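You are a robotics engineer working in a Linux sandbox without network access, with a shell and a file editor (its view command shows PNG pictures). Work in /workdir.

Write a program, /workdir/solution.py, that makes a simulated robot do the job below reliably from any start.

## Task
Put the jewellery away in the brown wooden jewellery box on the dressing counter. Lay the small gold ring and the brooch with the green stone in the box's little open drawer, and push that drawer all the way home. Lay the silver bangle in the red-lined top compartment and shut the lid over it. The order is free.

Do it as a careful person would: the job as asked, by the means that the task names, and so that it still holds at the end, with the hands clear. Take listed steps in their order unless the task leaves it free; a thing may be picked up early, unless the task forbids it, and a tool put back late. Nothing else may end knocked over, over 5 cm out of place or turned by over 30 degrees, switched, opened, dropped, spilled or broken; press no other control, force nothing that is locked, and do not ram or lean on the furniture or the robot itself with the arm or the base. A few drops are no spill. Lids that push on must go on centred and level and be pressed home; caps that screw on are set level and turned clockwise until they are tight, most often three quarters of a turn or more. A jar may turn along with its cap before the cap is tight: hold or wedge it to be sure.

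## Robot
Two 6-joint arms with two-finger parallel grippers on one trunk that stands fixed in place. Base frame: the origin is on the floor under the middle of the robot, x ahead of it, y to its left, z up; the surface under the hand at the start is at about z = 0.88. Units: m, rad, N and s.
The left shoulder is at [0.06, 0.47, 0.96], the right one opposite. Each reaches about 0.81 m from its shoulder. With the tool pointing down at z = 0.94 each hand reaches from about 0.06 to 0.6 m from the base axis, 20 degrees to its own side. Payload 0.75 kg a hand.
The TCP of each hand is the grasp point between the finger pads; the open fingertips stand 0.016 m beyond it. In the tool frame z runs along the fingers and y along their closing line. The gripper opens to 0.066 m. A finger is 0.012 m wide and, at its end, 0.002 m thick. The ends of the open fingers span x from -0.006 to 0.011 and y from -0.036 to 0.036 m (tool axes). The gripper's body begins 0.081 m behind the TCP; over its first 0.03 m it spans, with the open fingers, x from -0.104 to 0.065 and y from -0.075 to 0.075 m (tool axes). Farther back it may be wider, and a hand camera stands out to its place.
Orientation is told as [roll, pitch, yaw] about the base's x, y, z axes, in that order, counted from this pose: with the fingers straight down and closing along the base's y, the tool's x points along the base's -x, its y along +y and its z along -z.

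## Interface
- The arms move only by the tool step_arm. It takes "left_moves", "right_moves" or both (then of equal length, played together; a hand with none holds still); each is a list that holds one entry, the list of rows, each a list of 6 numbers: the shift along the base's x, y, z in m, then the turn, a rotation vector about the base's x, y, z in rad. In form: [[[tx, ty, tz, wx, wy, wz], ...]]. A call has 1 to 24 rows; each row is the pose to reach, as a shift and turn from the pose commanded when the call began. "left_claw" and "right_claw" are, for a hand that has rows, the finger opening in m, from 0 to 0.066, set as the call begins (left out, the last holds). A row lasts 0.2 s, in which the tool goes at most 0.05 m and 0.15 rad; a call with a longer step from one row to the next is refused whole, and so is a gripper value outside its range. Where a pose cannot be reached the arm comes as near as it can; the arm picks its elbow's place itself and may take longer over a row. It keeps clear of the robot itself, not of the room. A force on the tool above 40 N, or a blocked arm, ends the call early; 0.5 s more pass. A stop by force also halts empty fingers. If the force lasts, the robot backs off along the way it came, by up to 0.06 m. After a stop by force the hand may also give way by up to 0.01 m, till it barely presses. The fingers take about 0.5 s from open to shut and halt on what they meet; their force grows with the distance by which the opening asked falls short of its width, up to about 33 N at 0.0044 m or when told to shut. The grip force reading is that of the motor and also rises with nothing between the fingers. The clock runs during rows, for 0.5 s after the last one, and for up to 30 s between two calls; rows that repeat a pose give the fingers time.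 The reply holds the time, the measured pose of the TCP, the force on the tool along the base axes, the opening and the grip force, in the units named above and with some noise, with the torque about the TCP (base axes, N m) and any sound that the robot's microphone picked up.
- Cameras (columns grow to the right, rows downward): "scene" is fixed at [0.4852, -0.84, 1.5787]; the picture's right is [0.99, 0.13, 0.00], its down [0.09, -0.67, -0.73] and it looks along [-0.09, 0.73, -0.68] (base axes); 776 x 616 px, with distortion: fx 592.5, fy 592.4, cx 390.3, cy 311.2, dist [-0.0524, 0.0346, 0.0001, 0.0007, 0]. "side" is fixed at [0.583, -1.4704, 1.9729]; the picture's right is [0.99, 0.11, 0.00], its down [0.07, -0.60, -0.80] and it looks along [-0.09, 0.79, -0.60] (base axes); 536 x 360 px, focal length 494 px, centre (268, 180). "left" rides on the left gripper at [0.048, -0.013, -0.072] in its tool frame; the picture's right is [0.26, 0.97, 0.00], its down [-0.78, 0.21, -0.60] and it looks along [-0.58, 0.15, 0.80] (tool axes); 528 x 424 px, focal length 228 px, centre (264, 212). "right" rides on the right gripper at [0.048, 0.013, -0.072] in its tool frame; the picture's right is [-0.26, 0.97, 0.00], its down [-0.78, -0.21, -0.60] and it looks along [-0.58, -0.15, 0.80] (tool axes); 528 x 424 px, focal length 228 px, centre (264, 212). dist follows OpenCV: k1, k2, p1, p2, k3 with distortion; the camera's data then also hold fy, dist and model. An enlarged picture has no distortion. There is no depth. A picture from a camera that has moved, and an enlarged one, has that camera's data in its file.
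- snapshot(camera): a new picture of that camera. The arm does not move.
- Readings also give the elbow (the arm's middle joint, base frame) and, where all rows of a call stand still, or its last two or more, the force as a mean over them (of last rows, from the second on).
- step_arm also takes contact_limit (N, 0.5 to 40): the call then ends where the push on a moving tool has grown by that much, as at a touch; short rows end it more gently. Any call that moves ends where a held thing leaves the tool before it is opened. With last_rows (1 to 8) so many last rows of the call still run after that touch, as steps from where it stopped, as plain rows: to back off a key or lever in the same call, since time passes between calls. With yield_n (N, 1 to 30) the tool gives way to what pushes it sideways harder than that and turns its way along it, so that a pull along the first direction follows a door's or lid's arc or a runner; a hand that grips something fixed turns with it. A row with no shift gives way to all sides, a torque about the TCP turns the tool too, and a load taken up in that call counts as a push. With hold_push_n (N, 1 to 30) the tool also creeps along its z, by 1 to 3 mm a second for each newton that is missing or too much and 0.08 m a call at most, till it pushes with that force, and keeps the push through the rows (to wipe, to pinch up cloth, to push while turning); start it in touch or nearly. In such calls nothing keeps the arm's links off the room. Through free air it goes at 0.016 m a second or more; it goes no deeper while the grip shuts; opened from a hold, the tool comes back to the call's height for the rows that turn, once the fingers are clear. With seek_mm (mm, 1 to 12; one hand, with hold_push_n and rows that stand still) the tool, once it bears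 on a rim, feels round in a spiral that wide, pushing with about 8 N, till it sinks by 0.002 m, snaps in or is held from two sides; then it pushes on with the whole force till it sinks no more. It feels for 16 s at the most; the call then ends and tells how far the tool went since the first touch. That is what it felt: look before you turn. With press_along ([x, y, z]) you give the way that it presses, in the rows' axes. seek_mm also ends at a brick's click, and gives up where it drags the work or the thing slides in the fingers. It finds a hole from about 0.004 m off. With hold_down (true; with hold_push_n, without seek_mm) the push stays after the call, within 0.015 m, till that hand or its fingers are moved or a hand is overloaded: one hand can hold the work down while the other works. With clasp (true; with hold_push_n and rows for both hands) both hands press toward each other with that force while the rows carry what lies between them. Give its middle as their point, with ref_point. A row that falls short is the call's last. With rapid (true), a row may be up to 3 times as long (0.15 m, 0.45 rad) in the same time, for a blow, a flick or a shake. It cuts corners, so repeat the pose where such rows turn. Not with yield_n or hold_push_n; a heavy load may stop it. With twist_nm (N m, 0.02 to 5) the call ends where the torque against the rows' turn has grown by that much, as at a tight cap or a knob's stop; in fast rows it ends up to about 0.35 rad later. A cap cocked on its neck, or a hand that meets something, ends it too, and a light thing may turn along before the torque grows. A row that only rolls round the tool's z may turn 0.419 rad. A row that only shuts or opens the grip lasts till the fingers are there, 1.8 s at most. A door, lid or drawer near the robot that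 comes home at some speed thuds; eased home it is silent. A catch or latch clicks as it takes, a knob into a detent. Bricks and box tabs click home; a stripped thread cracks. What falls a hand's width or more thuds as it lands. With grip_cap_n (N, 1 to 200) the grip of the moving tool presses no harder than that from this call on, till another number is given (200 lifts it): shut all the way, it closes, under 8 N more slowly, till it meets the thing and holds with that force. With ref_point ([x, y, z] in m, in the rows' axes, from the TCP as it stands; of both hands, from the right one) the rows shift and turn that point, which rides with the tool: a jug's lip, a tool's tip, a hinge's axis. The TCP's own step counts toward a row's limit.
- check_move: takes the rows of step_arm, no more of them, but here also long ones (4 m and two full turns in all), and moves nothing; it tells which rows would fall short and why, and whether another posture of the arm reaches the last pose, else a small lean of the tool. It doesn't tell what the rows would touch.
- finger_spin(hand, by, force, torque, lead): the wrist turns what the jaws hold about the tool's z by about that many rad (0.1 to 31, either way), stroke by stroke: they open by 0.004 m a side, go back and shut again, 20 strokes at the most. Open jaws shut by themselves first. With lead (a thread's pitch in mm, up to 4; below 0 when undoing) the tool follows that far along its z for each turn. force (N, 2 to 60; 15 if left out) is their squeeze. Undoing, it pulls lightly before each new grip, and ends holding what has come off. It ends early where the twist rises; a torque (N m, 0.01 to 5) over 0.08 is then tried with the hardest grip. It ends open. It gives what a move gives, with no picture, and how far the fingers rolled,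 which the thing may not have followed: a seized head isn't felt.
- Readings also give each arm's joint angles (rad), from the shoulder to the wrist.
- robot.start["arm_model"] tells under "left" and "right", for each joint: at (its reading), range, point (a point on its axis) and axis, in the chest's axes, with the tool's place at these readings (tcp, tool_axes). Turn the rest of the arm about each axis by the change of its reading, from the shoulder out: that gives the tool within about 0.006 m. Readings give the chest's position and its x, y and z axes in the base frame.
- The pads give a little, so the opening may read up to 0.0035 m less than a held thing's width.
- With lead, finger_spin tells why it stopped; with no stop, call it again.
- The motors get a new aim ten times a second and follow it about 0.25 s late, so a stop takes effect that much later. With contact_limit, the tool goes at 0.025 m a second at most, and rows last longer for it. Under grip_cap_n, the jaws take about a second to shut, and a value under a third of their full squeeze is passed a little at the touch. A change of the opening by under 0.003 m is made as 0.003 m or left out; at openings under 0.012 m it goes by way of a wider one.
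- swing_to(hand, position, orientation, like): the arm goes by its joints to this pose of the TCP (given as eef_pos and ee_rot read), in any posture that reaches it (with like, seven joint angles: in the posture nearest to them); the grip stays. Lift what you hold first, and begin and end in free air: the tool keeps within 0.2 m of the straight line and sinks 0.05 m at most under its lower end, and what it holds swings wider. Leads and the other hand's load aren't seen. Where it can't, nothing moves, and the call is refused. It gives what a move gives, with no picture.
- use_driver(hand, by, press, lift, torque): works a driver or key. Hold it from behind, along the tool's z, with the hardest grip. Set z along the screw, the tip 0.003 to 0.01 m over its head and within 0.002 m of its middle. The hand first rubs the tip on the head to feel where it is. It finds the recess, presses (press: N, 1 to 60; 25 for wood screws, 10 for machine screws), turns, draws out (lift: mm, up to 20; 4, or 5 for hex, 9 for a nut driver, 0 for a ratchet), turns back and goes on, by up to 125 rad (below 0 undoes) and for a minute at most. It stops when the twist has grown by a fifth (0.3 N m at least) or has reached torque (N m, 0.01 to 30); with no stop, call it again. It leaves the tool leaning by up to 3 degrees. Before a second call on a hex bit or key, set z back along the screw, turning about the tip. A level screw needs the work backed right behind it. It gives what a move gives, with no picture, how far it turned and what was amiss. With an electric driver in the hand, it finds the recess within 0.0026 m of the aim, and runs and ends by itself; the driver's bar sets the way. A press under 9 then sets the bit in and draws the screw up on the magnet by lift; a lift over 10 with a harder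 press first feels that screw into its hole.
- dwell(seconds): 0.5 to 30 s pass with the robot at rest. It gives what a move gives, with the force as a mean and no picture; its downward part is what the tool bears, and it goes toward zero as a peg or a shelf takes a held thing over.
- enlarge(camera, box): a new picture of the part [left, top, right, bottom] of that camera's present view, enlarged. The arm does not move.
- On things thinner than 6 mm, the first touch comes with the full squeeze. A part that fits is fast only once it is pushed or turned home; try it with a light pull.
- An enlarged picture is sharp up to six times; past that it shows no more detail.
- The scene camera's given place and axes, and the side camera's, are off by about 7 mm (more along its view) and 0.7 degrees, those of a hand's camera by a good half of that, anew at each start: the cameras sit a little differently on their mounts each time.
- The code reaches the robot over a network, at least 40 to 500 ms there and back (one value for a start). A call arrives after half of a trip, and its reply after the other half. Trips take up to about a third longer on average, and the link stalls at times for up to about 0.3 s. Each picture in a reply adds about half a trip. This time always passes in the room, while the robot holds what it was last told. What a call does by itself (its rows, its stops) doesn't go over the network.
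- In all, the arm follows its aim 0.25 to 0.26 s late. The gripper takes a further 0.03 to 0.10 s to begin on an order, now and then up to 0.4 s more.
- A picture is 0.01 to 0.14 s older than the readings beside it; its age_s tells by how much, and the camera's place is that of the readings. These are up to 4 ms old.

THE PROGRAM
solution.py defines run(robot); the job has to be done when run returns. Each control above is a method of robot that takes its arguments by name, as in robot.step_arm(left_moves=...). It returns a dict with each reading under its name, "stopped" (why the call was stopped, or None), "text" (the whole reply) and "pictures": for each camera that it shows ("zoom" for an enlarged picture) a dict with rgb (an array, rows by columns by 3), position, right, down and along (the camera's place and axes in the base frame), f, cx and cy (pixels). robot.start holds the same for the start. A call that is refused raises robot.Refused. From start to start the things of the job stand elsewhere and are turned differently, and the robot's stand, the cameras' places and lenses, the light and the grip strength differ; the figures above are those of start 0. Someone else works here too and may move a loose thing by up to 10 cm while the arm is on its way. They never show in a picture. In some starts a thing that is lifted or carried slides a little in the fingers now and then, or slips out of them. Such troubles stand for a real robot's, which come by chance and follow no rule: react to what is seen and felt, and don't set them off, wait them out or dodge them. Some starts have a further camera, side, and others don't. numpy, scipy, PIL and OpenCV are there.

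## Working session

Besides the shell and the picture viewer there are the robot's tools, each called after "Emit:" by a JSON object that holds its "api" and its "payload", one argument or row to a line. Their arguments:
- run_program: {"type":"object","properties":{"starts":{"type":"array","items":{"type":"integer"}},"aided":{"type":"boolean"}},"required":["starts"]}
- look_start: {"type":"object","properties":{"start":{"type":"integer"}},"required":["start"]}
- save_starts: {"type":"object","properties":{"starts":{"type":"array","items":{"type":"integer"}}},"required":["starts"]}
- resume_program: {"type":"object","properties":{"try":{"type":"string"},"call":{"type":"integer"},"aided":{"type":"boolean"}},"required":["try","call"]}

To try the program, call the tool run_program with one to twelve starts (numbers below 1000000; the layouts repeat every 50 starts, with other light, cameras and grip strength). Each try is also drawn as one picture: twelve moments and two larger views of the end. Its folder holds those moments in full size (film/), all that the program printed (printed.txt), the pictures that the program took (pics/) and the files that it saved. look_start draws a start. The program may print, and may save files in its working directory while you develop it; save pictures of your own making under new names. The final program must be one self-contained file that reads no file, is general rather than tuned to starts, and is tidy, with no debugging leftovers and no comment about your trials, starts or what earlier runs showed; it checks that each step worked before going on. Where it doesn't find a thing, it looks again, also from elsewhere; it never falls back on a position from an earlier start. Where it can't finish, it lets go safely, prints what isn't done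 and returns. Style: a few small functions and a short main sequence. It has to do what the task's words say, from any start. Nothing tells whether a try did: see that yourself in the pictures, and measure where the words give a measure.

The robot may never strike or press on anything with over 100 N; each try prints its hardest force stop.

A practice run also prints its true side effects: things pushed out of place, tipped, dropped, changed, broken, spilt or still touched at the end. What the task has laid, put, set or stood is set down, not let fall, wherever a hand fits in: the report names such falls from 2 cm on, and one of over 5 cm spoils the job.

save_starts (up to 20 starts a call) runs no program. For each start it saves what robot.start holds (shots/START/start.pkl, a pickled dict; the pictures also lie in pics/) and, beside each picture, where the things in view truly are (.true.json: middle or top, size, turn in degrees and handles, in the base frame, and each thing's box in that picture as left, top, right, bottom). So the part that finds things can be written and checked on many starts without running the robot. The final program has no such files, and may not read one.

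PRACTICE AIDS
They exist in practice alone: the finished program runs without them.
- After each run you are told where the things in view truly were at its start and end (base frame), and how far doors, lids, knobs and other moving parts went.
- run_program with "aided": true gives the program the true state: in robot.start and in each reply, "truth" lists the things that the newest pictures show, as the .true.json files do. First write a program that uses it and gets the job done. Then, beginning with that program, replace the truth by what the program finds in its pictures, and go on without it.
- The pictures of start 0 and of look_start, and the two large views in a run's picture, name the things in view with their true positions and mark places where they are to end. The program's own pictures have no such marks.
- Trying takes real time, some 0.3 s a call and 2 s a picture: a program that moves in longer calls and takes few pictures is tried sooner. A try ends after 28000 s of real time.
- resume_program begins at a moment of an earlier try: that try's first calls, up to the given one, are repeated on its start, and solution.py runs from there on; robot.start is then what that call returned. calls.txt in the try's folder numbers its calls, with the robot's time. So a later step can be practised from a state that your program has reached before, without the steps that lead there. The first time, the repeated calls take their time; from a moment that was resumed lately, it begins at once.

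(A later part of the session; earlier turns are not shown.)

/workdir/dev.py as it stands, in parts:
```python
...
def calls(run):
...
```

```bash
cd /workdir; cat src/90_main.py; cat devsol.py drops.py; diff devsol.py dropsol.py; cat pc.py dev.py
```

```text
# ---------------------------------------------------------------- the job

PIECES = (BANGLE, BROOCH, RING)


def candidates(view, box, kind, around, taken):
    """Where a piece may lie near a point, on the counter or in or on the box: [(score, place), ...], best first."""
    found = []
    for height in (0.002, DRAWER_FLOOR, LID_TOP if box.covered else TOP_FLOOR):
        if height < 0.005 or box.distance(around) < 0.1:
            for score, spot in spot_piece(view, kind, np.r_[around[:2], COUNTER + height + kind.half], (0.13, 0.13)):
                rests = abs(box.height_under(spot) - height) < 0.004 and (height > 0.005 or box.distance(spot) > kind.radius - 0.004)
                if rests and all(norm(spot - box.world(other)) > 0.02 for other in taken):
                    found.append((score, spot - kind.half * UP))
    return sorted(found, key=lambda pair: -pair[0])


class Job:
    """What is known: the room, where the loose pieces were last seen, and where in the box the others lie."""

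    def __init__(self, robot):
        self.robot, self.arms = robot, [Arm(robot, "right"), Arm(robot, "left")]
        self.arms[0].other, self.arms[1].other = self.arms[::-1]
        self.room, self.loose, self.laid = None, {}, {}

    def park(self, arm):
        if not arm.parked:
            arm.move(find_path(arm, self.room, arm.rest) if self.room else [arm.rest], learn=False)

    def fixed_views(self):
        """Views from the fixed cameras. The arms may hide something, so they are parked now here and now there."""
        for swing in (PARKED[0], 0.4):
            for arm in self.arms:
                arm.rest[0] = swing * arm.side
                self.park(arm)
            for camera in ("scene", "side"):
                if camera in self.robot.start["pictures"]:
                    yield make_view(self.robot.snapshot(camera=camera)["pictures"][camera])

    def survey(self):
        """Find the box, and at first the counter's edge, with a fixed camera."""
        for view in self.fixed_views():
            if self.room:
                likes = [self.room.box, *self.room.box.variants()]
                fits = [fit_box(view, guess) for like in likes for guess in (like, search_box(view, like, 0.61))]
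                box, share = fits[np.argmax([share + 0.05 * (number < 2) for number, (_, share) in enumerate(fits)])]
            else:
                box, share = fit_box(view, search_box(view, Box(0, 0, 0), np.pi))
            if share > 0.45:
                self.room = self.room.having(box) if self.room else Room(view, box)
                return
        raise Trouble("the box is not to be seen")

    def inspect_box(self, arm):
        box = self.room.box
        view = view_from(arm, self.room, box.world([0.05, 0, 0.035]), (0.25, 0.32, 0.39), box.axes @ [0.25, 0, 0.97])
        self.room.box = arm.see_box(view, box, box.variants())
        return arm.place_view(view, arm.error)

    def use(self, arm):
        """Get the other arm out of the way, and let this one learn where it is."""
        self.park(arm.other)
        if not arm.knows_box:
            self.inspect_box(arm)

    def leads(self, kind):
        """Places worth a close look for a piece: where it was, what the fixed camera takes for jewellery, the rest."""
        if kind in self.loose:
            yield self.loose[kind]
        view, middle = next(self.fixed_views()), np.array([0.47, 0, COUNTER + 0.007])
        found = [pair for other in PIECES if other not in self.laid
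                 for pair in spot_piece(view, other, middle, (0.25, 0.65), 0.0015)[:3]]
        yield from (spot for _, spot in sorted(found, key=lambda pair: -pair[0]))
        yield self.room.box.world([0, 0, 0])
        yield from grid(self.room.front + np.array([0.12, 0.28]), [-0.4, -0.2, 0, 0.2, 0.4], [COUNTER])

    def look_at(self, place):
        """The nearer arm, and its view of a place."""
        arm = min(self.arms, key=lambda arm: norm(arm.base - place) + 0.15 * arm.parked)
        self.use(arm)
        if norm(self.room.box.local(place)[:2] - [0.03, 0]) < 0.09:
            return arm, self.inspect_box(arm)
        toward = (arm.base - place) * [0.5, 0.5, 0] + UP
        return arm, view_from(arm, self.room, place, (0.2, 0.26, 0.34), toward / norm(toward))

    def find(self, kind):
        """Look with a hand till a piece is seen in an enlarged picture, noting others that lie about. Returns the view."""
        visited = []
        for lead in self.leads(kind):
            if any(norm(lead - other) < 0.08 for other in visited[1:]):
                continue
            visited.append(lead)
            arm, view = self.look_at(lead)
            found = {other: candidates(view, self.room.box, other, lead, self.laid.values())
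                     for other in PIECES if other not in self.laid}
            seen = {other: pairs[0][1] for other, pairs in found.items() if pairs and pairs[0][0] > 0.7}
            for _, place in found[kind][:3]:
                seen[kind] = locate(arm, arm.look(view.frame(place, kind.radius + 0.025)), kind, place, 0.012, 0.4)
                if seen[kind] is not None:
                    self.loose.update(seen)
                    self.room.flatten(seen)
                    return arm.place_view(view, arm.error)
        raise Trouble(f"the {kind.name} is not to be seen")

    def stow(self, kind):
        """Bring a piece into the box, by way of the counter if need be, and see it lying there."""
        for _ in range(4):
            view, room = self.find(kind), self.room
            if is_home(room.box, kind, self.loose[kind]):
                self.laid[kind] = room.box.local(self.loose.pop(kind))
                return
            others = [place for other, place in self.loose.items() if other is not kind]
            arm, middle, R, spot = choose_grip(self.arms, room, kind, self.loose[kind], view, homes(room.box, kind, self.laid), others)
            self.use(arm)
            take(arm, room, kind, self.loose[kind], middle, R)
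            places = homes(room.box, kind, self.laid) if spot is None else spot[None]
            self.loose[kind] = (lay_in_box if places[0, 2] > COUNTER else set_on_counter)(arm, room, places)
        raise Trouble(f"the {kind.name} does not get into the box")

    def shut_lid(self):
        if self.room.box.lid > 0.35:
            arm, *how = choose_lid_hold(self.arms, self.room)
            self.use(arm)
            lower_lid(arm, self.room, *how)
            self.inspect_box(arm)
        if self.room.box.lid > 0.35:
            raise Trouble("the lid is still open")

    def box_is_shut(self):
        """Look at the drawer and the lid with the hand that is nearer to the box's front."""
        arm = min(self.arms, key=lambda arm: norm(arm.base - self.room.box.world([0.25, 0, 0])))
        self.park(arm.other)
        view, box = self.inspect_box(arm), self.room.box
        if box.drawer < 0.012:
            box.drawer = max(drawer_by_knob(view, box), 0)
        return box.drawer < 0.0025 and box.covered

    def shut_drawer(self):
        """One hand pushes the drawer while the other holds the box down by its lid."""
        if self.box_is_shut():
            return
        for arm in sorted(self.arms, key=lambda arm: arm.parked):
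            self.use(arm)
        arm, strokes, hold = choose_shutting(self.arms, self.room)
        self.park(arm)
        hold_down(arm.other, self.room, *hold)
        for stroke in strokes:
            push_drawer(arm, self.room, *stroke)
        arm.other.reset_aim()
        arm.other.lift(HOVER)
        if not self.box_is_shut():
            raise Trouble("the drawer or the lid is not home")

    def back_off(self):
        """Raise the hands, and set down on the counter what one of them still holds."""
        for arm in self.arms:
            if not arm.parked:
                arm.reset_aim()
                arm.lift(HOVER)
            if arm.load and arm.opening < 0.003:
                self.loose[arm.load.kind], arm.load = np.r_[arm.pose()[0][:2], COUNTER], None
            if arm.load:
                kind = arm.load.kind
                self.loose[kind] = set_on_counter(arm, self.room, staging_places(self.room, [arm], self.loose.values()))

    def attempt(self, step):
        """Do a step, after a trouble again from a fresh look. Tells whether it was done."""
        for number in range(8):
            try:
                if number:
                    self.back_off()
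                if number or not self.room:
                    self.survey()
                if number in (2, 4, 6):
                    for arm in self.arms:
                        arm.forget()
                step()
                return True
            except (Trouble, self.robot.Refused) as trouble:
                print(f"Trouble: {trouble}.")
        return False

    def withdraw(self):
        if any(arm.load for arm in self.arms):
            raise Trouble("a hand is not empty")
        for arm in self.arms:
            self.park(arm)


def run(robot):
    job = Job(robot)
    steps = {"lay the bangle in the top": partial(job.stow, BANGLE),
             "shut the lid": job.shut_lid,
             "lay the brooch in the drawer": partial(job.stow, BROOCH),
             "lay the ring in the drawer": partial(job.stow, RING),
             "shut the drawer": job.shut_drawer}
    for arm in job.arms:
        arm.reset_aim()
    for name in list(steps):
        if not job.attempt(steps[name]):
            break
        del steps[name]
    job.attempt(job.withdraw)
    print("Not done: " + "; ".join(steps) + "." if steps else "The jewellery is put away.")
import sys,shutil,importlib.util,pickle,glob; sys.path.insert(0,'/workdir')
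import dev,traceback
def load(path):
    sp=importlib.util.spec_from_file_location('sol',path);m=importlib.util.module_from_spec(sp);sys.modules['sol']=m;sp.loader.exec_module(m);return m
def resume(sol,r):
    """find the checkpoint whose readings are those of robot.start"""
    import os
    lines=[l.split() for l in open('/workdir/resume.txt')]
    run,n=[l for l in lines if l[0].split('_')[1]==os.getcwd().split('_')[-1]][0] if '_start' in os.getcwd() else lines[0]
    if 'clock' not in r.last: r.last={'clock':0}
    cks=sorted(glob.glob(f'/workdir/runs/{run}/ck_*.pkl'));f=f'/workdir/runs/{run}/ck_{int(n):03d}.pkl';job=pickle.load(open(f,'rb'))
    for o in(job,*job.arms): o.robot=r
    skip=[cks.index(f)];att=job.attempt;reset=sol.Arm.reset_aim;sol.Arm.reset_aim=lambda a:None
    def attempt(self,step):
        skip[0]-=1
        if skip[0]>=0: return True
        sol.Arm.reset_aim=reset;return real(self,step)
    real=sol.Job.attempt;sol.Job.attempt=attempt;cls=sol.Job
    cls.__new__=lambda c,*a:job;cls.__init__=lambda *a:None
def run(robot):
    shutil.copy('/workdir/sol.py','sol_used.py');sol=load('sol_used.py');r=dev.Logged(robot)
    load_trace=importlib.util.spec_from_file_location('tr','/workdir/tracer.py');t=importlib.util.module_from_spec(load_trace);load_trace.loader.exec_module(t)
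    t.install(sol,r,open('trace.txt','w'))
    try:
        if robot.start.get('clock',9)>1: resume(sol,r)
        sol.run(r)
    except Exception: print(traceback.format_exc()[-900:])
"""dev only: skip the bangle and release pieces near the drawer's rim, to practise the recovery"""
import numpy as np,pickle
def install(sol,r,out,most=3,patience=2,finish=False):
    rng=np.random.default_rng(int(abs(r.start['right_eef_pos'][0]*1e4+r.start['left_eef_pos'][1]*7e4)));count={}
    def log(*a): print('%3d %5.1f'%(r.n,r.last['clock']),*a,file=out,flush=True)
    travel=sol.travel;goal={};choose=sol.choose_laying
    def choose2(arm,room,places):
        v=choose(arm,room,places);goal['drawer']=abs(v[0][2]-.891)<.002;return v
    def travel2(arm,room,q):
        if not(arm.load and goal.pop('drawer',0) and count.get(arm.load.kind,0)<most): return travel(arm,room,q)
        kind=arm.load.kind;count[kind]=count.get(kind,0)+1
        path=np.r_[[arm.q],sol.find_path(arm,room,q)];path=np.array([np.interp(np.linspace(0,len(path)-1,400),range(len(path)),k) for k in path.T]).T
        l=room.box.local(arm.pose(path)[0]);d=np.maximum(l[:,0]-.1085,np.abs(l[:,1])-.072)
        s=rng.uniform(-.7,1)*kind.radius;i=max(np.argmax(d<s),10)
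        arm.move(path[:i][::-1][::8][::-1],.6,learn=False);arm.grip(kind.width+.006);log('DROP',kind.name,'%.0f'%(s*1e3),(l[i]*1e3).round())
        r.dwell(seconds=1);raise sol.Trouble('dropped')
    sol.travel=travel2;sol.choose_laying=choose2
    stow=sol.Job.stow
    def stow2(job,kind):
        if kind is sol.BANGLE: job.laid[kind]=np.array([0,0,.039]);return
        return stow(job,kind)
    sol.Job.stow=stow2
    if not finish: sol.Job.shut_drawer=lambda job:None
    def landed(job):
        T=r.truth;b=T['jewellery box'];box=sol.Box(*b['centre'][:2],np.radians(b['yaw']-90))
        return [(k,(box.local(np.array(T[k]['centre']))*1e3).round().astype(int).tolist(),T[k].get('tilt')) for k in('ring','brooch') if k in T]
    def attempt(job,step):
        bad=0;first=True
        while bad<patience:
            try:
                if not first: job.back_off()
                if not first or not job.room: job.survey()
                if not first:
                    for o in(job,*job.arms): o.robot=None
                    pickle.dump(job,open('st_%03d.pkl'%r.n,'wb'))
                    for o in(job,*job.arms): o.robot=r
                first=False;step();log('STEP DONE',*landed(job));return True
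            except (sol.Trouble,r.Refused) as t:
                first=False;bad=0 if str(t)=='dropped' else bad+1;log('STATE',str(t)[:40],*landed(job))
        return False
    sol.Job.attempt=attempt
23c23
<     t.install(sol,r,open('trace.txt','w'))
---
>     out=open('trace.txt','w');t.install(sol,r,out);import drops;drops.install(sol,r,out)
"""pc.py RUN out COLS WIDTH n n n ... : montage of the pictures of these calls"""
import sys,dev,cv2,numpy as np
run,out,cols,w=sys.argv[1],sys.argv[2],int(sys.argv[3]),int(sys.argv[4])
c=[x for x in dev.calls(run) if not isinstance(x[2],str)]
ims=[]
for n in sys.argv[5:]:
    crop=None
    if ':' in n: n,crop=n.split(':');crop=[int(v) for v in crop.split(',')]
    ps=c[int(n)][2].get('pictures') or {}
    for cam,p in ps.items():
        im=p['rgb'][...,::-1]
        if crop: im=im[crop[1]:crop[3],crop[0]:crop[2]]
        im=cv2.resize(im,(w,int(w*424/528)),interpolation=cv2.INTER_CUBIC).copy();cv2.putText(im,f'{n} {cam}',(4,16),0,.5,(0,0,255),1);ims.append(im)
while len(ims)%cols: ims.append(0*ims[0])
cv2.imwrite(out,np.vstack([np.hstack(ims[i:i+cols]) for i in range(0,len(ims),cols)]))
"""development harness: logs every call so a run can be replayed offline"""
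import pickle,zlib,time,numpy as np
class Logged:
    def __init__(s,robot):
        s._r=robot;s.start=robot.start;s.Refused=robot.Refused;s._k=0;s._f=open('calls.pkl','wb');s.n=0;s.last=robot.start;s.truth={}
        s._put('start',{},robot.start)
    def _put(s,name,kw,o):
        if s._f.tell()>30e6: s._k+=1;s._f=open('calls.pkl%d'%s._k,'wb')
        pickle.dump((name,kw,o),s._f);s._f.flush()
        if isinstance(o,dict):
            if 'clock' in o: s.last=o
            for t in o.get('truth') or []: s.truth[t['name']]=t
    def __getattr__(s,name):
        f=getattr(s._r,name)
        def call(**kw):
            try:o=f(**kw)
            except s.Refused as e:
                s._put(name,kw,str(e));raise
            s.n+=1;s._put(name,kw,o);return o
        return call
def calls(run):
    import os
    out=[];k=0
    while os.path.exists(p:=f'/workdir/runs/{run}/calls.pkl{k or ""}'):
        f=open(p,'rb');k+=1
        while True:
            try:out.append(pickle.load(f))
            except EOFError:break
    return out
class End(BaseException):pass
class Replay:
    class Refused(Exception):pass
    def __init__(s,run):
        s.c=calls(run);s.start=s.c[0][2];s.n=0;s.last=s.start;s.truth={t['name']:t for t in s.start.get('truth') or []}
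    def __getattr__(s,name):
        def call(**kw):
            s.n+=1
            if s.n>=len(s.c) or s.c[s.n][0]!=name: raise End(f'{s.n} {name}')
            o=s.c[s.n][2]
            if isinstance(o,str): raise s.Refused(o)
            if 'clock' in o: s.last=o
            for t in o.get('truth') or []: s.truth[t['name']]=t
            return o
        return call
```

```bash
cd /workdir; python pc.py 022_start14 v/a.png 3 520 64 66 68 70 84 86; grep -v ' mv ' runs/022_start14/trace.txt | cut -c1-200 | sed -n 1,70p; cat tracer.py
```

```text
  5   6.9 survey [349.9  -4.4] yaw 209.6 drawer 59.3 lid 85.0 [0.99] T [353. -17.] 210.0 0.06 85.0
  5   6.9 STEP DONE ('ring', [-10, 327, 7], 0) ('brooch', [-9, 282, 7], 0)
  8  13.1   see_box r [0.94, 0.16, 0.87, 0.19, 0.74, 0.22, 0.73, 0.41, 0.72, 0.58, 0.94] dtip [-1.   7.   1.9] [349.9  -4.7] yaw 209.8 drawer 60.0 lid 85.0 T [353. -17.] 210.0 0.06 85.0
  8  13.1 LID right 0.0 (yaw -60 roll 30 pitch 23)
 14  30.5 HEARD heard: thud
 18  34.3   see_box r [0.94, 0.86, 0.1, 0.89, 0.14, 0.58, 0.12, 0.64, 0.17, 0.94, 0.31] dtip [-0.5  0.3 -1. ] [349.9  -4.8] yaw 210.0 drawer 60.0 lid 0.0 T [353. -17.] 210.0 0.06 -0.0
 18  34.3 STEP DONE ('ring', [-10, 327, 7], 0) ('brooch', [-9, 282, 7], 0)
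 20  41.7   cost look there 2.5
 23  46.6   cand brooch [(1.0, [501, -244, 882]), (0.11, [542, -138, 882])] T [ 502. -257.  887.]
 23  46.6   cand ring [(0.99, [524, -283, 882]), (0.09, [506, -249, 882])] T [ 525. -295.  887.]
 24  46.6   sight brooch [-0.4 -0.5  0. ] [(1.0, [501, -245, 885])] T [ 502. -257.  887.] tilt 0 
 24  46.6   height 9.0 -> 5.0 moved [-0.1 -1.3 -4. ]
 24  46.6   sight brooch [1.7 0.7 0. ] [(1.0, [499, -247, 885])] T [ 502. -257.  887.] tilt 0 
 24  46.6 TAKE right brooch [ 499.1 -246.8  882. ] 0.0 (yaw 45 roll 0 pitch -15)
 27  54.0   sight brooch [-0.2  0.7  0. ] [(1.0, [499, -246, 885])] T [ 502. -257.  887.] tilt 0 
 27  54.0   height 1.1 -> 0.2 moved [-0.2 -0.3 -0.9]
 27  54.0   sight brooch [ 0.3 -0.2  0. ] [(1.0, [498, -247, 885])] T [ 502. -257.  887.] tilt 0 
 30  56.1   sight brooch [-0.1  0.   0. ] [(1.0, [498, -247, 885])] T [ 502. -257.  887.] tilt 0 
 30  56.1   height -0.6 -> -0.1 moved [0.1 0.1 0.5]
 30  56.1   sight brooch [ 0.3 -0.4  0. ] [(1.0, [499, -246, 885])] T [ 502. -257.  887.] tilt 0 
 38  63.0   touch off 0.4
 39  63.0   sight brooch [0.6 0.5 0. ] [(0.97, [499, -246, 885])] T [ 502. -257.  887.] tilt 0 
 40  64.5     grip 0.0342 24.9
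 41  66.2 took [ 1.4  0.  -2.1] 0.0342
 41  66.2 LAY right [298.1 -67.  891. ] local [76. 28. 11.] (yaw 30 roll 0 pitch -15) askew 1
 43  71.7 DROP brooch 2 [109.  73.  66.]
 44  73.3 TROUBLE in lay_in_box dropped
 44  73.3 STATE dropped ('ring', [-11, 331, 7], 0) ('brooch', [172, 110, 3], 180)
 46  75.4 LAY right [ 326.9 -175.   880. ] local [104.9 136.    0. ] (yaw 15 roll 0 pitch -15) askew 1
 55  85.8   touch off -1.4
 59  91.9 survey [350.6  -3.5] yaw 209.6 drawer 59.8 lid 0.2 [0.99, 0.0, 0.83, 0.0, 0.12, 0.04, 0.72, 0.0, 0.15, 0.0, 0.71, 0.0, 0.16, 0.0, 0.61, 0.0, 0.3, 0.0, 0.99, 0.0, 0.35, 0.0] T [353. -17.] 210
 62 101.5   cand brooch [(0.79, [256, -189, 882]), (0.12, [475, -132, 882])] T [ 259. -198.  883.]
 62 101.5   cand ring [(0.07, [471, -138, 882]), (0.06, [255, -195, 882])] T [ 528. -298.  887.]
 63 101.5   sight brooch [ 0.1 -0.1  0. ] [(0.8, [256, -189, 885])] T [ 259. -198.  883.] tilt 180 
 63 101.5   height 0.3 -> 0.1 moved [ 0.  -0.  -0.2]
 63 101.5   sight brooch [-0.2 -0.3  0. ] [(0.8, [256, -189, 885])] T [ 259. -198.  883.] tilt 180 
 63 101.5 TAKE right brooch [ 256.3 -189.1  882. ] 0.0 (yaw 180 roll 0 pitch 7)
 66 111.5   sight brooch [0.7 0.5 0. ] [(0.54, [257, -188, 885])] T [ 259. -198.  883.] tilt 180 
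 66 111.5   height -5.0 -> -1.4 moved [1.  1.3 3.6]
 66 111.5   sight brooch [ 2.6 -0.4  0. ] [(0.53, [257, -187, 885])] T [ 259. -198.  883.] tilt 180 
 68 112.8   sight brooch [-5.4  0.7  0. ] [(0.44, [252, -186, 885])] T [ 259. -198.  883.] tilt 180 
 68 112.8   height -1.7 -> -0.5 moved [0.3 0.4 1.3]
 68 112.8   sight brooch [-3.2  1.   0. ] [(0.46, [251, -186, 885])] T [ 259. -198.  883.] tilt 180 
 70 113.9   sight brooch None [(0.17, [254, -185, 885])] T [ 259. -198.  883.] tilt 180 
 70 113.9 TROUBLE in take the brooch is not where it was
 70 113.9 STATE the brooch is not where it was ('ring', [-11, 331, 7], 0) ('brooch', [172, 110, 3], 180)
 75 123.3 survey [350.6  -3.6] yaw 209.5 drawer 59.7 lid 0.2 [0.99, 0.0, 0.82, 0.0, 0.12, 0.04, 0.73, 0.0, 0.14, 0.0, 0.71, 0.0, 0.16, 0.0, 0.61, 0.0, 0.31, 0.0, 0.99, 0.0, 0.36, 0.0] T [353. -17.] 21
 78 132.9   cand brooch [(0.8, [258, -187, 882]), (0.13, [352, -86, 958])] T [ 259. -198.  883.]
 78 132.9   cand ring [(0.08, [262, -182, 882])] T [ 528. -298.  887.]
 79 132.9   sight brooch [ 0.2 -0.2  0. ] [(0.8, [258, -187, 885])] T [ 259. -198.  883.] tilt 180 
 79 132.9   height 4.3 -> 2.1 moved [ 0.1 -0.9 -2.2]
 79 132.9   sight brooch [1.  0.1 0. ] [(0.8, [258, -188, 885])] T [ 259. -198.  883.] tilt 180 
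 79 132.9 TAKE right brooch [ 257.6 -188.1  882. ] 0.0 (yaw 120 roll 0 pitch 7)
 82 140.3   sight brooch [-2.7  2.1  0. ] [(0.65, [255, -186, 885])] T [ 259. -198.  883.] tilt 180 
 82 140.3   height -2.0 -> -0.6 moved [0.3 0.3 1.4]
 82 140.3   sight brooch [-0.4  1.4  0. ] [(0.66, [255, -185, 885])] T [ 259. -198.  883.] tilt 180 
 84 141.7   sight brooch None [(0.13, [257, -187, 885])] T [ 259. -198.  883.] tilt 180 
 84 141.7 TROUBLE in take the brooch is not where it was
 84 141.7 STATE the brooch is not where it was ('ring', [-11, 331, 7], 0) ('brooch', [172, 110, 3], 180)
 85 147.3 STEP DONE ('ring', [-11, 331, 7], 0) ('brooch', [172, 110, 3], 180)
"""wraps sol's functions to write a trace (dev only)"""
import numpy as np,time,traceback,pickle
def install(sol,r,out):
    np.set_printoptions(precision=1,suppress=True,linewidth=220)
    mm=lambda v:(np.asarray(v)*1e3).round(1)
    def log(*a): print('%3d %5.1f'%(r.n,r.last['clock']),*a,file=out,flush=True)
    def wrap(o,name,after=None,before=None):
        if not hasattr(o,name): return
        f=getattr(o,name)
        def g(*a,**k):
            if before: before(*a,**k)
            try: v=f(*a,**k)
            except sol.Trouble as t:
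                if not hasattr(t,'told'): log('TROUBLE in',name,t);t.told=1
                raise
            if after: after(v,*a,**k)
            return v
        setattr(o,name,g)
    def tr(name):
        t=r.truth.get(name);return '' if not t else ('T',mm(t['centre']),'tilt %s'%t.get('tilt'),t.get('now',''))
    def trbox():
        T=r.truth
        if 'jewellery box' not in T: return ''
        return 'T',mm(T['jewellery box']['centre'][:2]),(T['jewellery box']['yaw']-90)%360,T.get('jewellery box drawer',{}).get('now'),T.get('jewellery box lid',{}).get('now')
    def box(b): return mm([b.x,b.y]),'yaw %.1f drawer %.1f lid %.1f'%(np.degrees(b.yaw)%360,b.drawer*1e3,np.degrees(b.lid))
    def ang(R):
        y,p,x=sol.Rotation.from_matrix(R@sol.DOWN).as_euler('ZXY',degrees=True);return '(yaw %.0f roll %.0f pitch %.0f)'%(y,p,x)
    st={'shares':[],'spots':[]}
    def heard(v,a,*x,**k):
        for l in r.last['text'].split('\n'):
            if l.startswith('heard'): log('HEARD',l)
    wrap(sol.Arm,'send',heard)
    wrap(sol.Arm,'move',lambda v,a,path,*x,**k:log('    mv',a.name[0],len(path),'tip',mm(a.pose()[0]),'e',mm(a.pose()[0]-a.pose(path[-1])[0]),'F',np.round(r.last[a.name+'_contact_force']),'bear %.1f bend %.2f'%(a.bearing,a.q[2])))
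    wrap(sol.Arm,'grip',lambda v,a,w:w or log('    grip',a.opening,r.last[a.name+'_finger_force']))
    wrap(sol.Arm,'see_box',lambda v,a,*x,**k:log('  see_box',a.name[0],st['shares'],'dtip',mm(a.pose()[0]-st['p']),*box(v),*trbox()),lambda a,*x,**k:st.update(p=a.pose()[0],shares=[]))
    wrap(sol,'fit_outline',lambda v,*a,**k:st['shares'].append(round(float(v[2]),2)))
    wrap(sol,'fit_box',lambda v,*a,**k:st.setdefault('sv',[]).append(round(float(v[1]),2)))
    wrap(sol.Job,'survey',lambda v,j:log('survey',*box(j.room.box),st.pop('sv'),*trbox()))
    wrap(sol,'spot_piece',lambda v,*a,**k:st['spots'].extend(v))
    top=lambda:[(round(s,2),mm(p).round().astype(int).tolist()) for s,p in sorted(st['spots'],key=lambda x:-x[0])[:2]]
    clear=lambda *a,**k:st.update(spots=[])
    wrap(sol,'candidates',lambda v,view,b,kind,*a:log('  cand',kind.name,[(round(s,2),mm(p).round().astype(int).tolist()) for s,p in v[:2]],*tr(kind.name)[:2]))
    wrap(sol,'sight',lambda v,view,kind,place,*a:log('  sight',kind.name,None if v is None else mm(v-place),top()[:1],*tr(kind.name)),clear)
    wrap(sol.Arm,'learn_height',lambda v,a,pt,d,h:log('  height %.1f -> %.1f'%((pt[2]-h)*1e3,(v[2]-h)*1e3),'moved',mm(v-pt)))
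    wrap(sol,'touch_down',lambda v,a,p,*x,**k:log('  touch off',mm(v-p)[2]))
    wrap(sol,'press_home',lambda v,a,p,R,way:log('  pressed',mm((a.pose()[0]-p)@way)))
    wrap(sol,'drawer_by_knob',lambda v,view,b:log('  knob',mm(v),'fit',mm(b.drawer),'cam',mm(b.local(view.p))))
    wrap(sol,'cheapest',lambda v,c,what:c.min()>2.5 and log('  cost',what,'%.1f'%c.min()))
    wrap(sol,'take',lambda v,a,*x:log('took',mm(a.load.middle),a.opening),lambda a,room,kind,place,middle,R:log('TAKE',a.name,kind.name,mm(place),mm(middle[1]),ang(R)))
    wrap(sol,'choose_laying',lambda v,a,room,*x:log('LAY',a.name,mm(v[0]),'local',mm(room.box.local(v[0])),ang(v[1]),'askew %.0f'%np.degrees(v[2])))
    wrap(sol,'push_drawer',None,lambda a,room,end,spot,F,R:log('DRAWER',a.name,end,mm(spot),ang(F),ang(R)))
    wrap(sol,'hold_down',None,lambda a,room,p,R:log('HOLD',a.name,mm(room.box.local(p)),ang(R)))
    wrap(sol,'lower_lid',None,lambda a,room,across,R:log('LID',a.name,across,ang(R)))
    for n in('find_path','lay_in_box','set_on_counter','check_hold'): wrap(sol,n)
    for n in('stow','shut_lid','shut_drawer','find'): wrap(sol.Job,n)
    def keep(job,*a):
        for o in(job,*job.arms): o.robot=None
        pickle.dump(job,open('ck_%03d.pkl'%r.n,'wb'))
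        for o in(job,*job.arms): o.robot=r
    wrap(sol.Job,'attempt',None,keep)Traceback (most recent call last):
  File "/workdir/pc.py", line 9, in <module>
    ps=c[int(n)][2].get('pictures') or {}
       ~^^^^^^^^
IndexError: list index out of range
```

View /workdir/v/a.png

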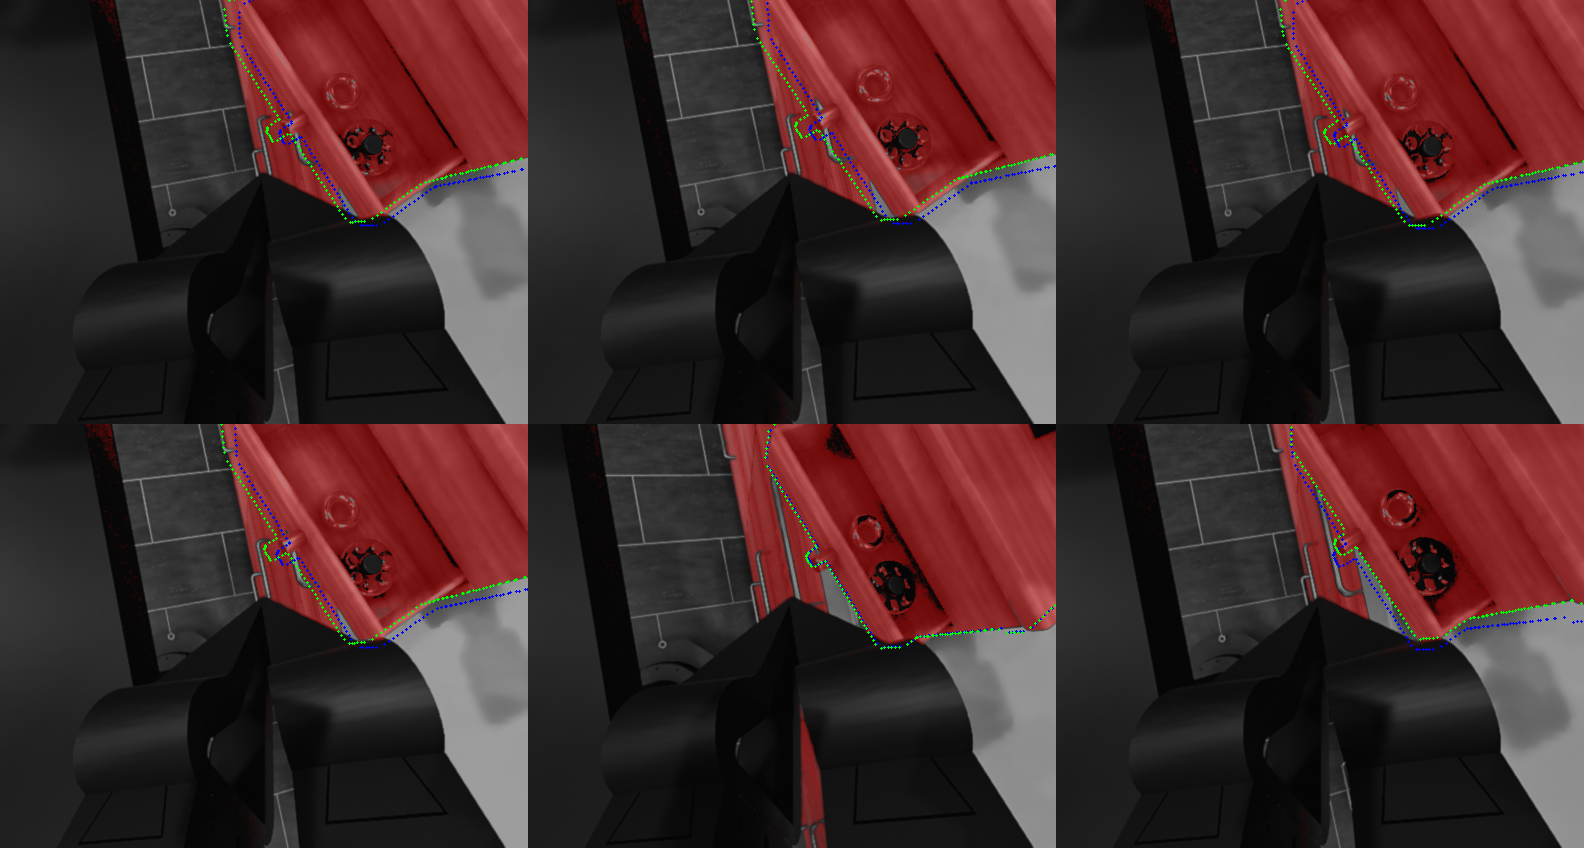

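```bash
cd /workdir; python pc.py 022_start14 v/a.png 3 520 63 66 68 70 82 84
```

```text
(no output)
```

View /workdir/v/a.png

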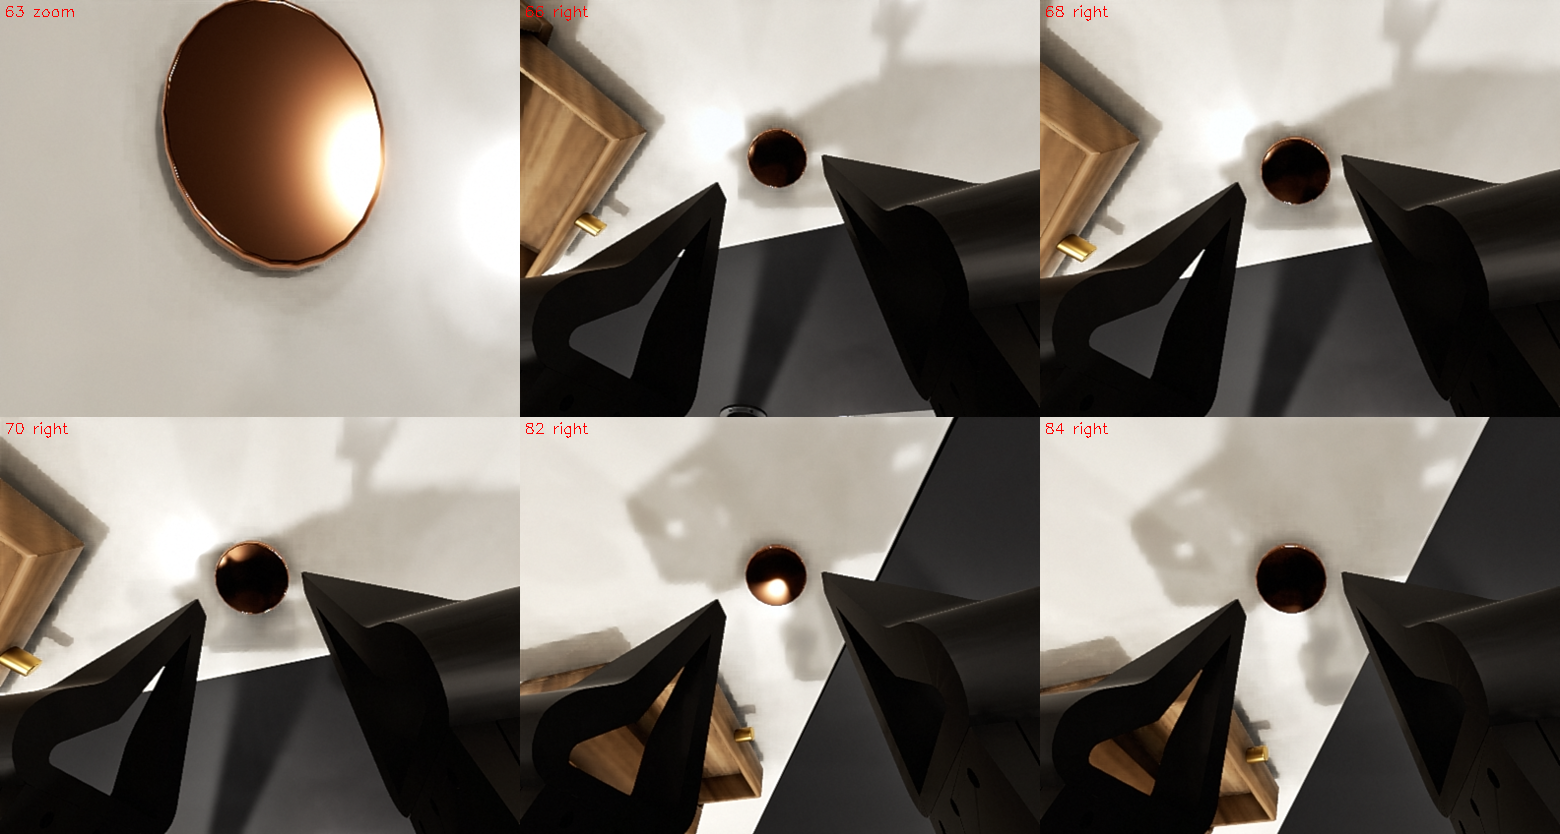

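```bash
cd /workdir; for d in runs/022_*; do echo $d; grep -A2 ' DROP' $d/trace.txt | grep -E 'DROP|STATE' | cut -c1-130 | paste - - | sed 's/STATE dropped//' | awk '{$2="";print}' | cut -c1-170; done; ls runs | tail -40 | tr '\n' ' '; cat det4.py | head -40; ls data | head -80 | tr '\n' ' '
```

```text
runs/022_start0
46  DROP brooch -11 [95. 60. 86.] 47 86.0 ('ring', [166, 430, 7], 0) ('brooch', [95, 62, 35], 0)
runs/022_start14
43  DROP brooch 2 [109. 73. 66.] 44 73.3 ('ring', [-11, 331, 7], 0) ('brooch', [172, 110, 3], 180)
runs/022_start16
80  DROP brooch -7 [ 3. 2. 111.] 81 138.2 ('ring', [-277, -225, 7], 0) ('brooch', [6, 6, 81], 0)
127  DROP brooch 4 [ 7. 6. 115.] 128 209.9 ('ring', [-277, -224, 7], 0) ('brooch', [9, 9, 81], 0)
174  DROP brooch 16 [ 10. 9. 114.] 175 281.4 ('ring', [-276, -223, 7], 0) ('brooch', [11, 10, 81], 0)
294  DROP ring 8 [ -0. -3. 110.] 295 458.7 ('ring', [4, -3, 81], 0) ('brooch', [76, -28, 14], 0)
350  DROP ring -5 [ 5. -3. 112.] 351 542.4 ('ring', [5, -5, 81], 0) ('brooch', [76, -28, 14], 0)
403  DROP ring 12 [ 7. -4. 113.] 404 624.1 ('ring', [7, -4, 81], 0) ('brooch', [76, -28, 14], 0)
runs/022_start17
47  DROP brooch 5 [113. 34. 69.] 48 99.0 ('ring', [538, 112, 7], 0) ('brooch', [162, 33, 3], 180)
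85  DROP brooch -9 [100. -16. 73.] 86 156.0 ('ring', [538, 112, 7], 0) ('brooch', [74, 2, 14], 0)
runs/022_start24
42  DROP brooch -2 [106. -25. 65.] 43 85.9 ('ring', [469, -251, 7], 0) ('brooch', [136, -45, 3], 180)
81  DROP brooch 10 [118. -15. 70.] 82 143.7 ('ring', [469, -251, 7], 0) ('brooch', [171, -28, 17], 90)
runs/022_start26
44  DROP brooch -9 [ 27. 62. 113.] 45 78.2 ('ring', [-149, 330, 7], 0) ('brooch', [26, 63, 81], 0)
90  DROP brooch -12 [ 25. 57. 112.] 91 141.0 ('ring', [-149, 330, 7], 0) ('brooch', [28, 61, 81], 0)
136  DROP brooch -7 [ 22. 58. 114.] 137 203.8 ('ring', [-150, 331, 7], 0) ('brooch', [21, 63, 81], 0)
215  DROP ring 12 [ 18. 83. 101.] 216 312.8 ('ring', [55, 157, 3], 0) ('brooch', [77, -29, 14], 0)
258  DROP ring -2 [ 41. 70. 110.] 259 376.3 ('ring', [41, 72, 81], 0) ('brooch', [77, -29, 14], 0)
315  DROP ring 4 [ 41. 67. 114.] 316 469.6 ('ring', [41, 68, 81], 0) ('brooch', [77, -28, 14], 0)
runs/022_start33
47  DROP brooch -10 [96. 61. 75.] 48 91.9 ('ring', [280, 403, 7], 0) ('brooch', [90, 68, 35], 0)
runs/022_start39
45  DROP brooch -10 [ 98. -18. 73.] 46 85.9 ('ring', [491, -3, 7], 0) ('brooch', [68, -16, 14], 180)
95  DROP ring -8 [99. 37. 68.] 96 160.5 ('ring', [80, 50, 14], 180) ('brooch', [68, -16, 14], 180)
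019_start23 019_start24 019_start25 019_start27 019_start30 019_start34 019_start35 019_start37 020_start0 020_start1 020_start14 020_start15 020_start16 020_start17 020_start20 020_start23 020_start24 020_start34 020_start35 020_start7 021_start2 021_start21 021_start26 021_start28 021_start29 021_start31 021_start32 021_start33 021_start36 021_start38 021_start39 021_start4 022_start0 022_start14 022_start16 022_start17 022_start24 022_start26 022_start33 022_start39 import dv,sol,numpy as np,sys,pickle
from sol import norm
res={}
for e in dv.entries(sys.argv[1:]):
    if e['run']=='009_start0' and e['n']>150: continue
    by=e['by'];ctx='held' if e['load'] else 'take' if 'take' in by else 'find' if 'find' in by else None
    if not ctx: continue
    v=dv.view_of(e)
    for name,k in dv.K.items():
        t=dv.place(e,name)
        if ctx=='held' and name!=e['load'][0]: continue
        if ctx=='take' and norm((t-e['tip'][0])[:2])>k.offset+0.02: continue
        px=v.project(t);inview=name in e['fresh'] and norm(t-e['p'])<.3 and v.sample(v.clear,px[None,None])[0,0]>.5
        if ctx=='find' and not inview:
            mid=e['p']+e['R'][:,2]*(0.885-e['p'][2])/e['R'][2,2]
            if norm(mid-e['p'])<.35 and e['pic']['f']<300: res.setdefault(('absent',name),[]).append((0,max([x[0] for x in sol.spot_piece(v,k,mid,(.13,.13)) if norm(x[1]-t)>.03]+[0]),'%s:%d'%(e['run'][9:],e['n'])))
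            continue
        if ctx=='take': t=np.r_[t[:2],t[2]+0.006]
        f=sol.spot_piece(v,k,t,(.02,.02) if ctx!='find' else (.1,.1))
        ok=[x for x in f if norm(x[1]-t)<.022];bad=[x[0] for x in f if not ok or x is not ok[0]]
        res.setdefault((ctx,name+('-down' if e['truth'][name].get('tilt',0)>150 and name=='brooch' else '')),[]).append((ok[0][0] if ok else 0,max(bad+[0]),'%s:%d'%(e['run'][9:],e['n'])))
for k,r in sorted(res.items()):
    print(*k,len(r),'med %.2f'%np.median([x[0] for x in r]),'low',*['%.2f@%s'%(x[0],x[2]) for x in sorted(r)[:5]]*(k[0]!='absent'),'| false',*['%.2f@%s'%(x[1],x[2]) for x in sorted(r,key=lambda x:-x[1])[:3]])
009_start14.pkl 009_start22.pkl 011_start0.pkl 017_start3.pkl 017_start5.pkl 017_start6.pkl 017_start8.pkl 019_start25.pkl 019_start37.pkl bx0.pkl bx1.pkl close20.pk insp_011_start0.pkl insp_011_start7.pkl insp_012_start1.pkl insp_012_start12.pkl insp_012_start15.pkl insp_012_start16.pkl insp_012_start29.pkl sb_017_start10.pkl sb_017_start3.pkl sb_017_start8.pkl tk_017_start11.pkl tk_017_start3.pkl tk_017_start5.pkl tk_017_start6.pkl tk_017_start8.pkl tk_019_start22.pkl tk_019_start24.pkl tk_019_start25.pkl tk_019_start27.pkl tk_019_start34.pkl tk_019_start35.pkl tk_019_start37.pkl var.pk 
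```

```bash
cd /workdir; grep -v ' mv ' runs/022_start24/trace.txt | cut -c1-170 | awk '$1>=80 && $1<=125' | head -50; ls -la runs/021_start39 runs/019_start34 | head -60; ls runs/021_start39/pics | sed -n 1,200p | tr '\n' ' '
```

```text
 81 142.0 DROP brooch 10 [118. -15.  70.]
 82 143.7 TROUBLE in lay_in_box dropped
 82 143.7 STATE dropped ('ring', [469, -251, 7], 0) ('brooch', [171, -28, 17], 90)
 84 146.0 LAY right [ 402.4 -200.   880. ] local [ 256.6 -139.3    0. ] (yaw -30 roll 0 pitch 7) askew 1
 91 155.7   touch off 3.0
 95 163.0 survey [262.3  56.2] yaw 327.1 drawer 60.0 lid 0.0 [0.98, 0.0, 0.8, 0.0, 0.18, 0.02, 0.74, 0.0, 0.2, 0.02, 0.7, 0.0, 0.31, 0.01, 0.65, 0.0, 0.38, 0.02, 0.98, 0.
 99 176.3   cand brooch [(0.07, [473, -250, 882])] T [401. -48. 897.]
 99 176.3   cand ring [] T [ 530. -398.  887.]
100 176.3   sight brooch None [(0.1, [474, -251, 885])] T [401. -48. 897.] tilt 90 
106 188.4   cand brooch [] T [401. -48. 897.]
106 188.4   cand ring [(0.97, [517, -409, 882])] T [ 530. -398.  887.]
110 196.9   see_box l [0.89, 0.53, 0.04, 0.67, 0.08, 0.59, 0.11, 0.71, 0.2, 0.89, 0.21] dtip [-11.2 -15.2   6.2] [262.4  56.2] yaw 327.4 drawer 60.0 lid 0.0 T [273.  68.]
113 204.1   cand brooch [] T [401. -48. 897.]
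113 204.1   cand ring [] T [ 530. -398.  887.]
116 208.3   see_box l [0.92, 0.61, 0.03, 0.7, 0.06, 0.62, 0.09, 0.65, 0.13, 0.92, 0.2] dtip [-0.6  0.9 -0. ] [262.7  55.9] yaw 327.3 drawer 60.0 lid 0.0 T [273.  68.] 327
116 208.3   cand brooch [(0.22, [274, 122, 958]), (0.07, [399, -50, 882])] T [401. -48. 897.]
116 208.3   cand ring [] T [ 530. -398.  887.]
117 208.3   sight brooch None [(0.26, [274, 123, 960])] T [401. -48. 897.] tilt 90 
118 208.3   sight brooch None [] T [401. -48. 897.] tilt 90 
119 208.3   sight brooch None [(0.09, [302, 104, 960])] T [401. -48. 897.] tilt 90 
122 217.9   cand brooch [(0.09, [610, 645, 882]), (0.06, [544, 463, 882])] T [401. -48. 897.]
122 217.9   cand ring [] T [ 530. -398.  887.]
123 217.9   sight brooch None [(0.06, [583, 644, 885])] T [401. -48. 897.] tilt 90 
124 217.9   sight brooch None [(0.08, [545, 463, 885])] T [401. -48. 897.] tilt 90 
runs/019_start34:
total 25172
drwxr-xr-x  3 agent agent    4096 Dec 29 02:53 .
drwxr-xr-x 93 agent agent    4096 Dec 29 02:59 ..
drwxr-xr-x  2 agent agent    4096 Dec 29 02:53 __pycache__
-rw-r--r--  1 agent agent    9190 Jan  1  1970 calls.txt
-rw-r--r--  1 agent agent    3786 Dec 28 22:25 ck_002.pkl
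-rw-r--r--  1 agent agent 6050248 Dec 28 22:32 ck_074.pkl
-rw-r--r--  1 agent agent 6050248 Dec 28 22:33 ck_085.pkl
-rw-r--r--  1 agent agent 6050248 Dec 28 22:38 ck_149.pkl
-rw-r--r--  1 agent agent 6050172 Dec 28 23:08 ck_446.pkl
-rw-r--r--  1 agent agent 1404978 Jan  1  1970 film.png
-rw-r--r--  1 agent agent     382 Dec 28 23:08 printed.txt
-rw-r--r--  1 agent agent   74070 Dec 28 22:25 sol_used.py
-rw-r--r--  1 agent agent    1579 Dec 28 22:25 solution.py
-rw-r--r--  1 agent agent   34724 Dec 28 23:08 trace.txt

runs/021_start39:
total 19200
drwxr-xr-x  3 agent agent    4096 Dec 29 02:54 .
drwxr-xr-x 93 agent agent    4096 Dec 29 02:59 ..
drwxr-xr-x  2 agent agent    4096 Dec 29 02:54 __pycache__
-rw-r--r--  1 agent agent    3448 Jan  1  1970 calls.txt
-rw-r--r--  1 agent agent    3630 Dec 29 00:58 ck_002.pkl
-rw-r--r--  1 agent agent 6050092 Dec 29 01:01 ck_049.pkl
-rw-r--r--  1 agent agent 6050092 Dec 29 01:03 ck_061.pkl
-rw-r--r--  1 agent agent 6050071 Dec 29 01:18 ck_172.pkl
-rw-r--r--  1 agent agent 1365828 Jan  1  1970 film.png
-rw-r--r--  1 agent agent     514 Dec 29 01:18 printed.txt
-rw-r--r--  1 agent agent   78051 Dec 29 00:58 sol_used.py
-rw-r--r--  1 agent agent    1579 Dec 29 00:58 solution.py
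-rw-r--r--  1 agent agent   19777 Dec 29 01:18 trace.txtls: cannot access 'runs/021_start39/pics': No such file or directory
```

```bash
cd /workdir; python - <<'E'
import dev
c=[x for x in dev.calls('022_start24') if not isinstance(x[2],str)]
print([(i,x[0],x[1].get('camera')) for i,x in enumerate(c) if x[0] in('snapshot','enlarge') and i>90])
E
python pc.py 022_start24 v/a.png 3 520 95 99 116 42 81 157
```

```text
[(95, 'snapshot', 'scene'), (99, 'snapshot', 'right'), (100, 'enlarge', 'right'), (103, 'snapshot', 'scene'), (106, 'snapshot', 'right'), (110, 'snapshot', 'left'), (113, 'snapshot', 'left'), (116, 'snapshot', 'left'), (117, 'enlarge', 'left'), (118, 'enlarge', 'left'), (119, 'enlarge', 'left'), (122, 'snapshot', 'left'), (123, 'enlarge', 'left'), (124, 'enlarge', 'left'), (128, 'snapshot', 'right'), (131, 'snapshot', 'right'), (135, 'snapshot', 'left'), (138, 'snapshot', 'left'), (142, 'snapshot', 'right'), (145, 'snapshot', 'right'), (146, 'enlarge', 'right'), (150, 'snapshot', 'left'), (153, 'snapshot', 'left'), (157, 'snapshot', 'scene'), (161, 'snapshot', 'right'), (162, 'enlarge', 'right'), (165, 'snapshot', 'scene'), (168, 'snapshot', 'right'), (172, 'snapshot', 'left'), (175, 'snapshot', 'left'), (176, 'enlarge', 'left'), (177, 'enlarge', 'left'), (180, 'snapshot', 'left'), (181, 'enlarge', 'left'), (182, 'enlarge', 'left'), (186, 'snapshot', 'right'), (189, 'snapshot', 'right'), (193, 'snapshot', 'left'), (196, 'snapshot', 'left'), (200, 'snapshot', 'right'), (203, 'snapshot', 'right'), (204, 'enlarge', 'right'), (208, 'snapshot', 'left'), (211, 'snapshot', 'left')]
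```

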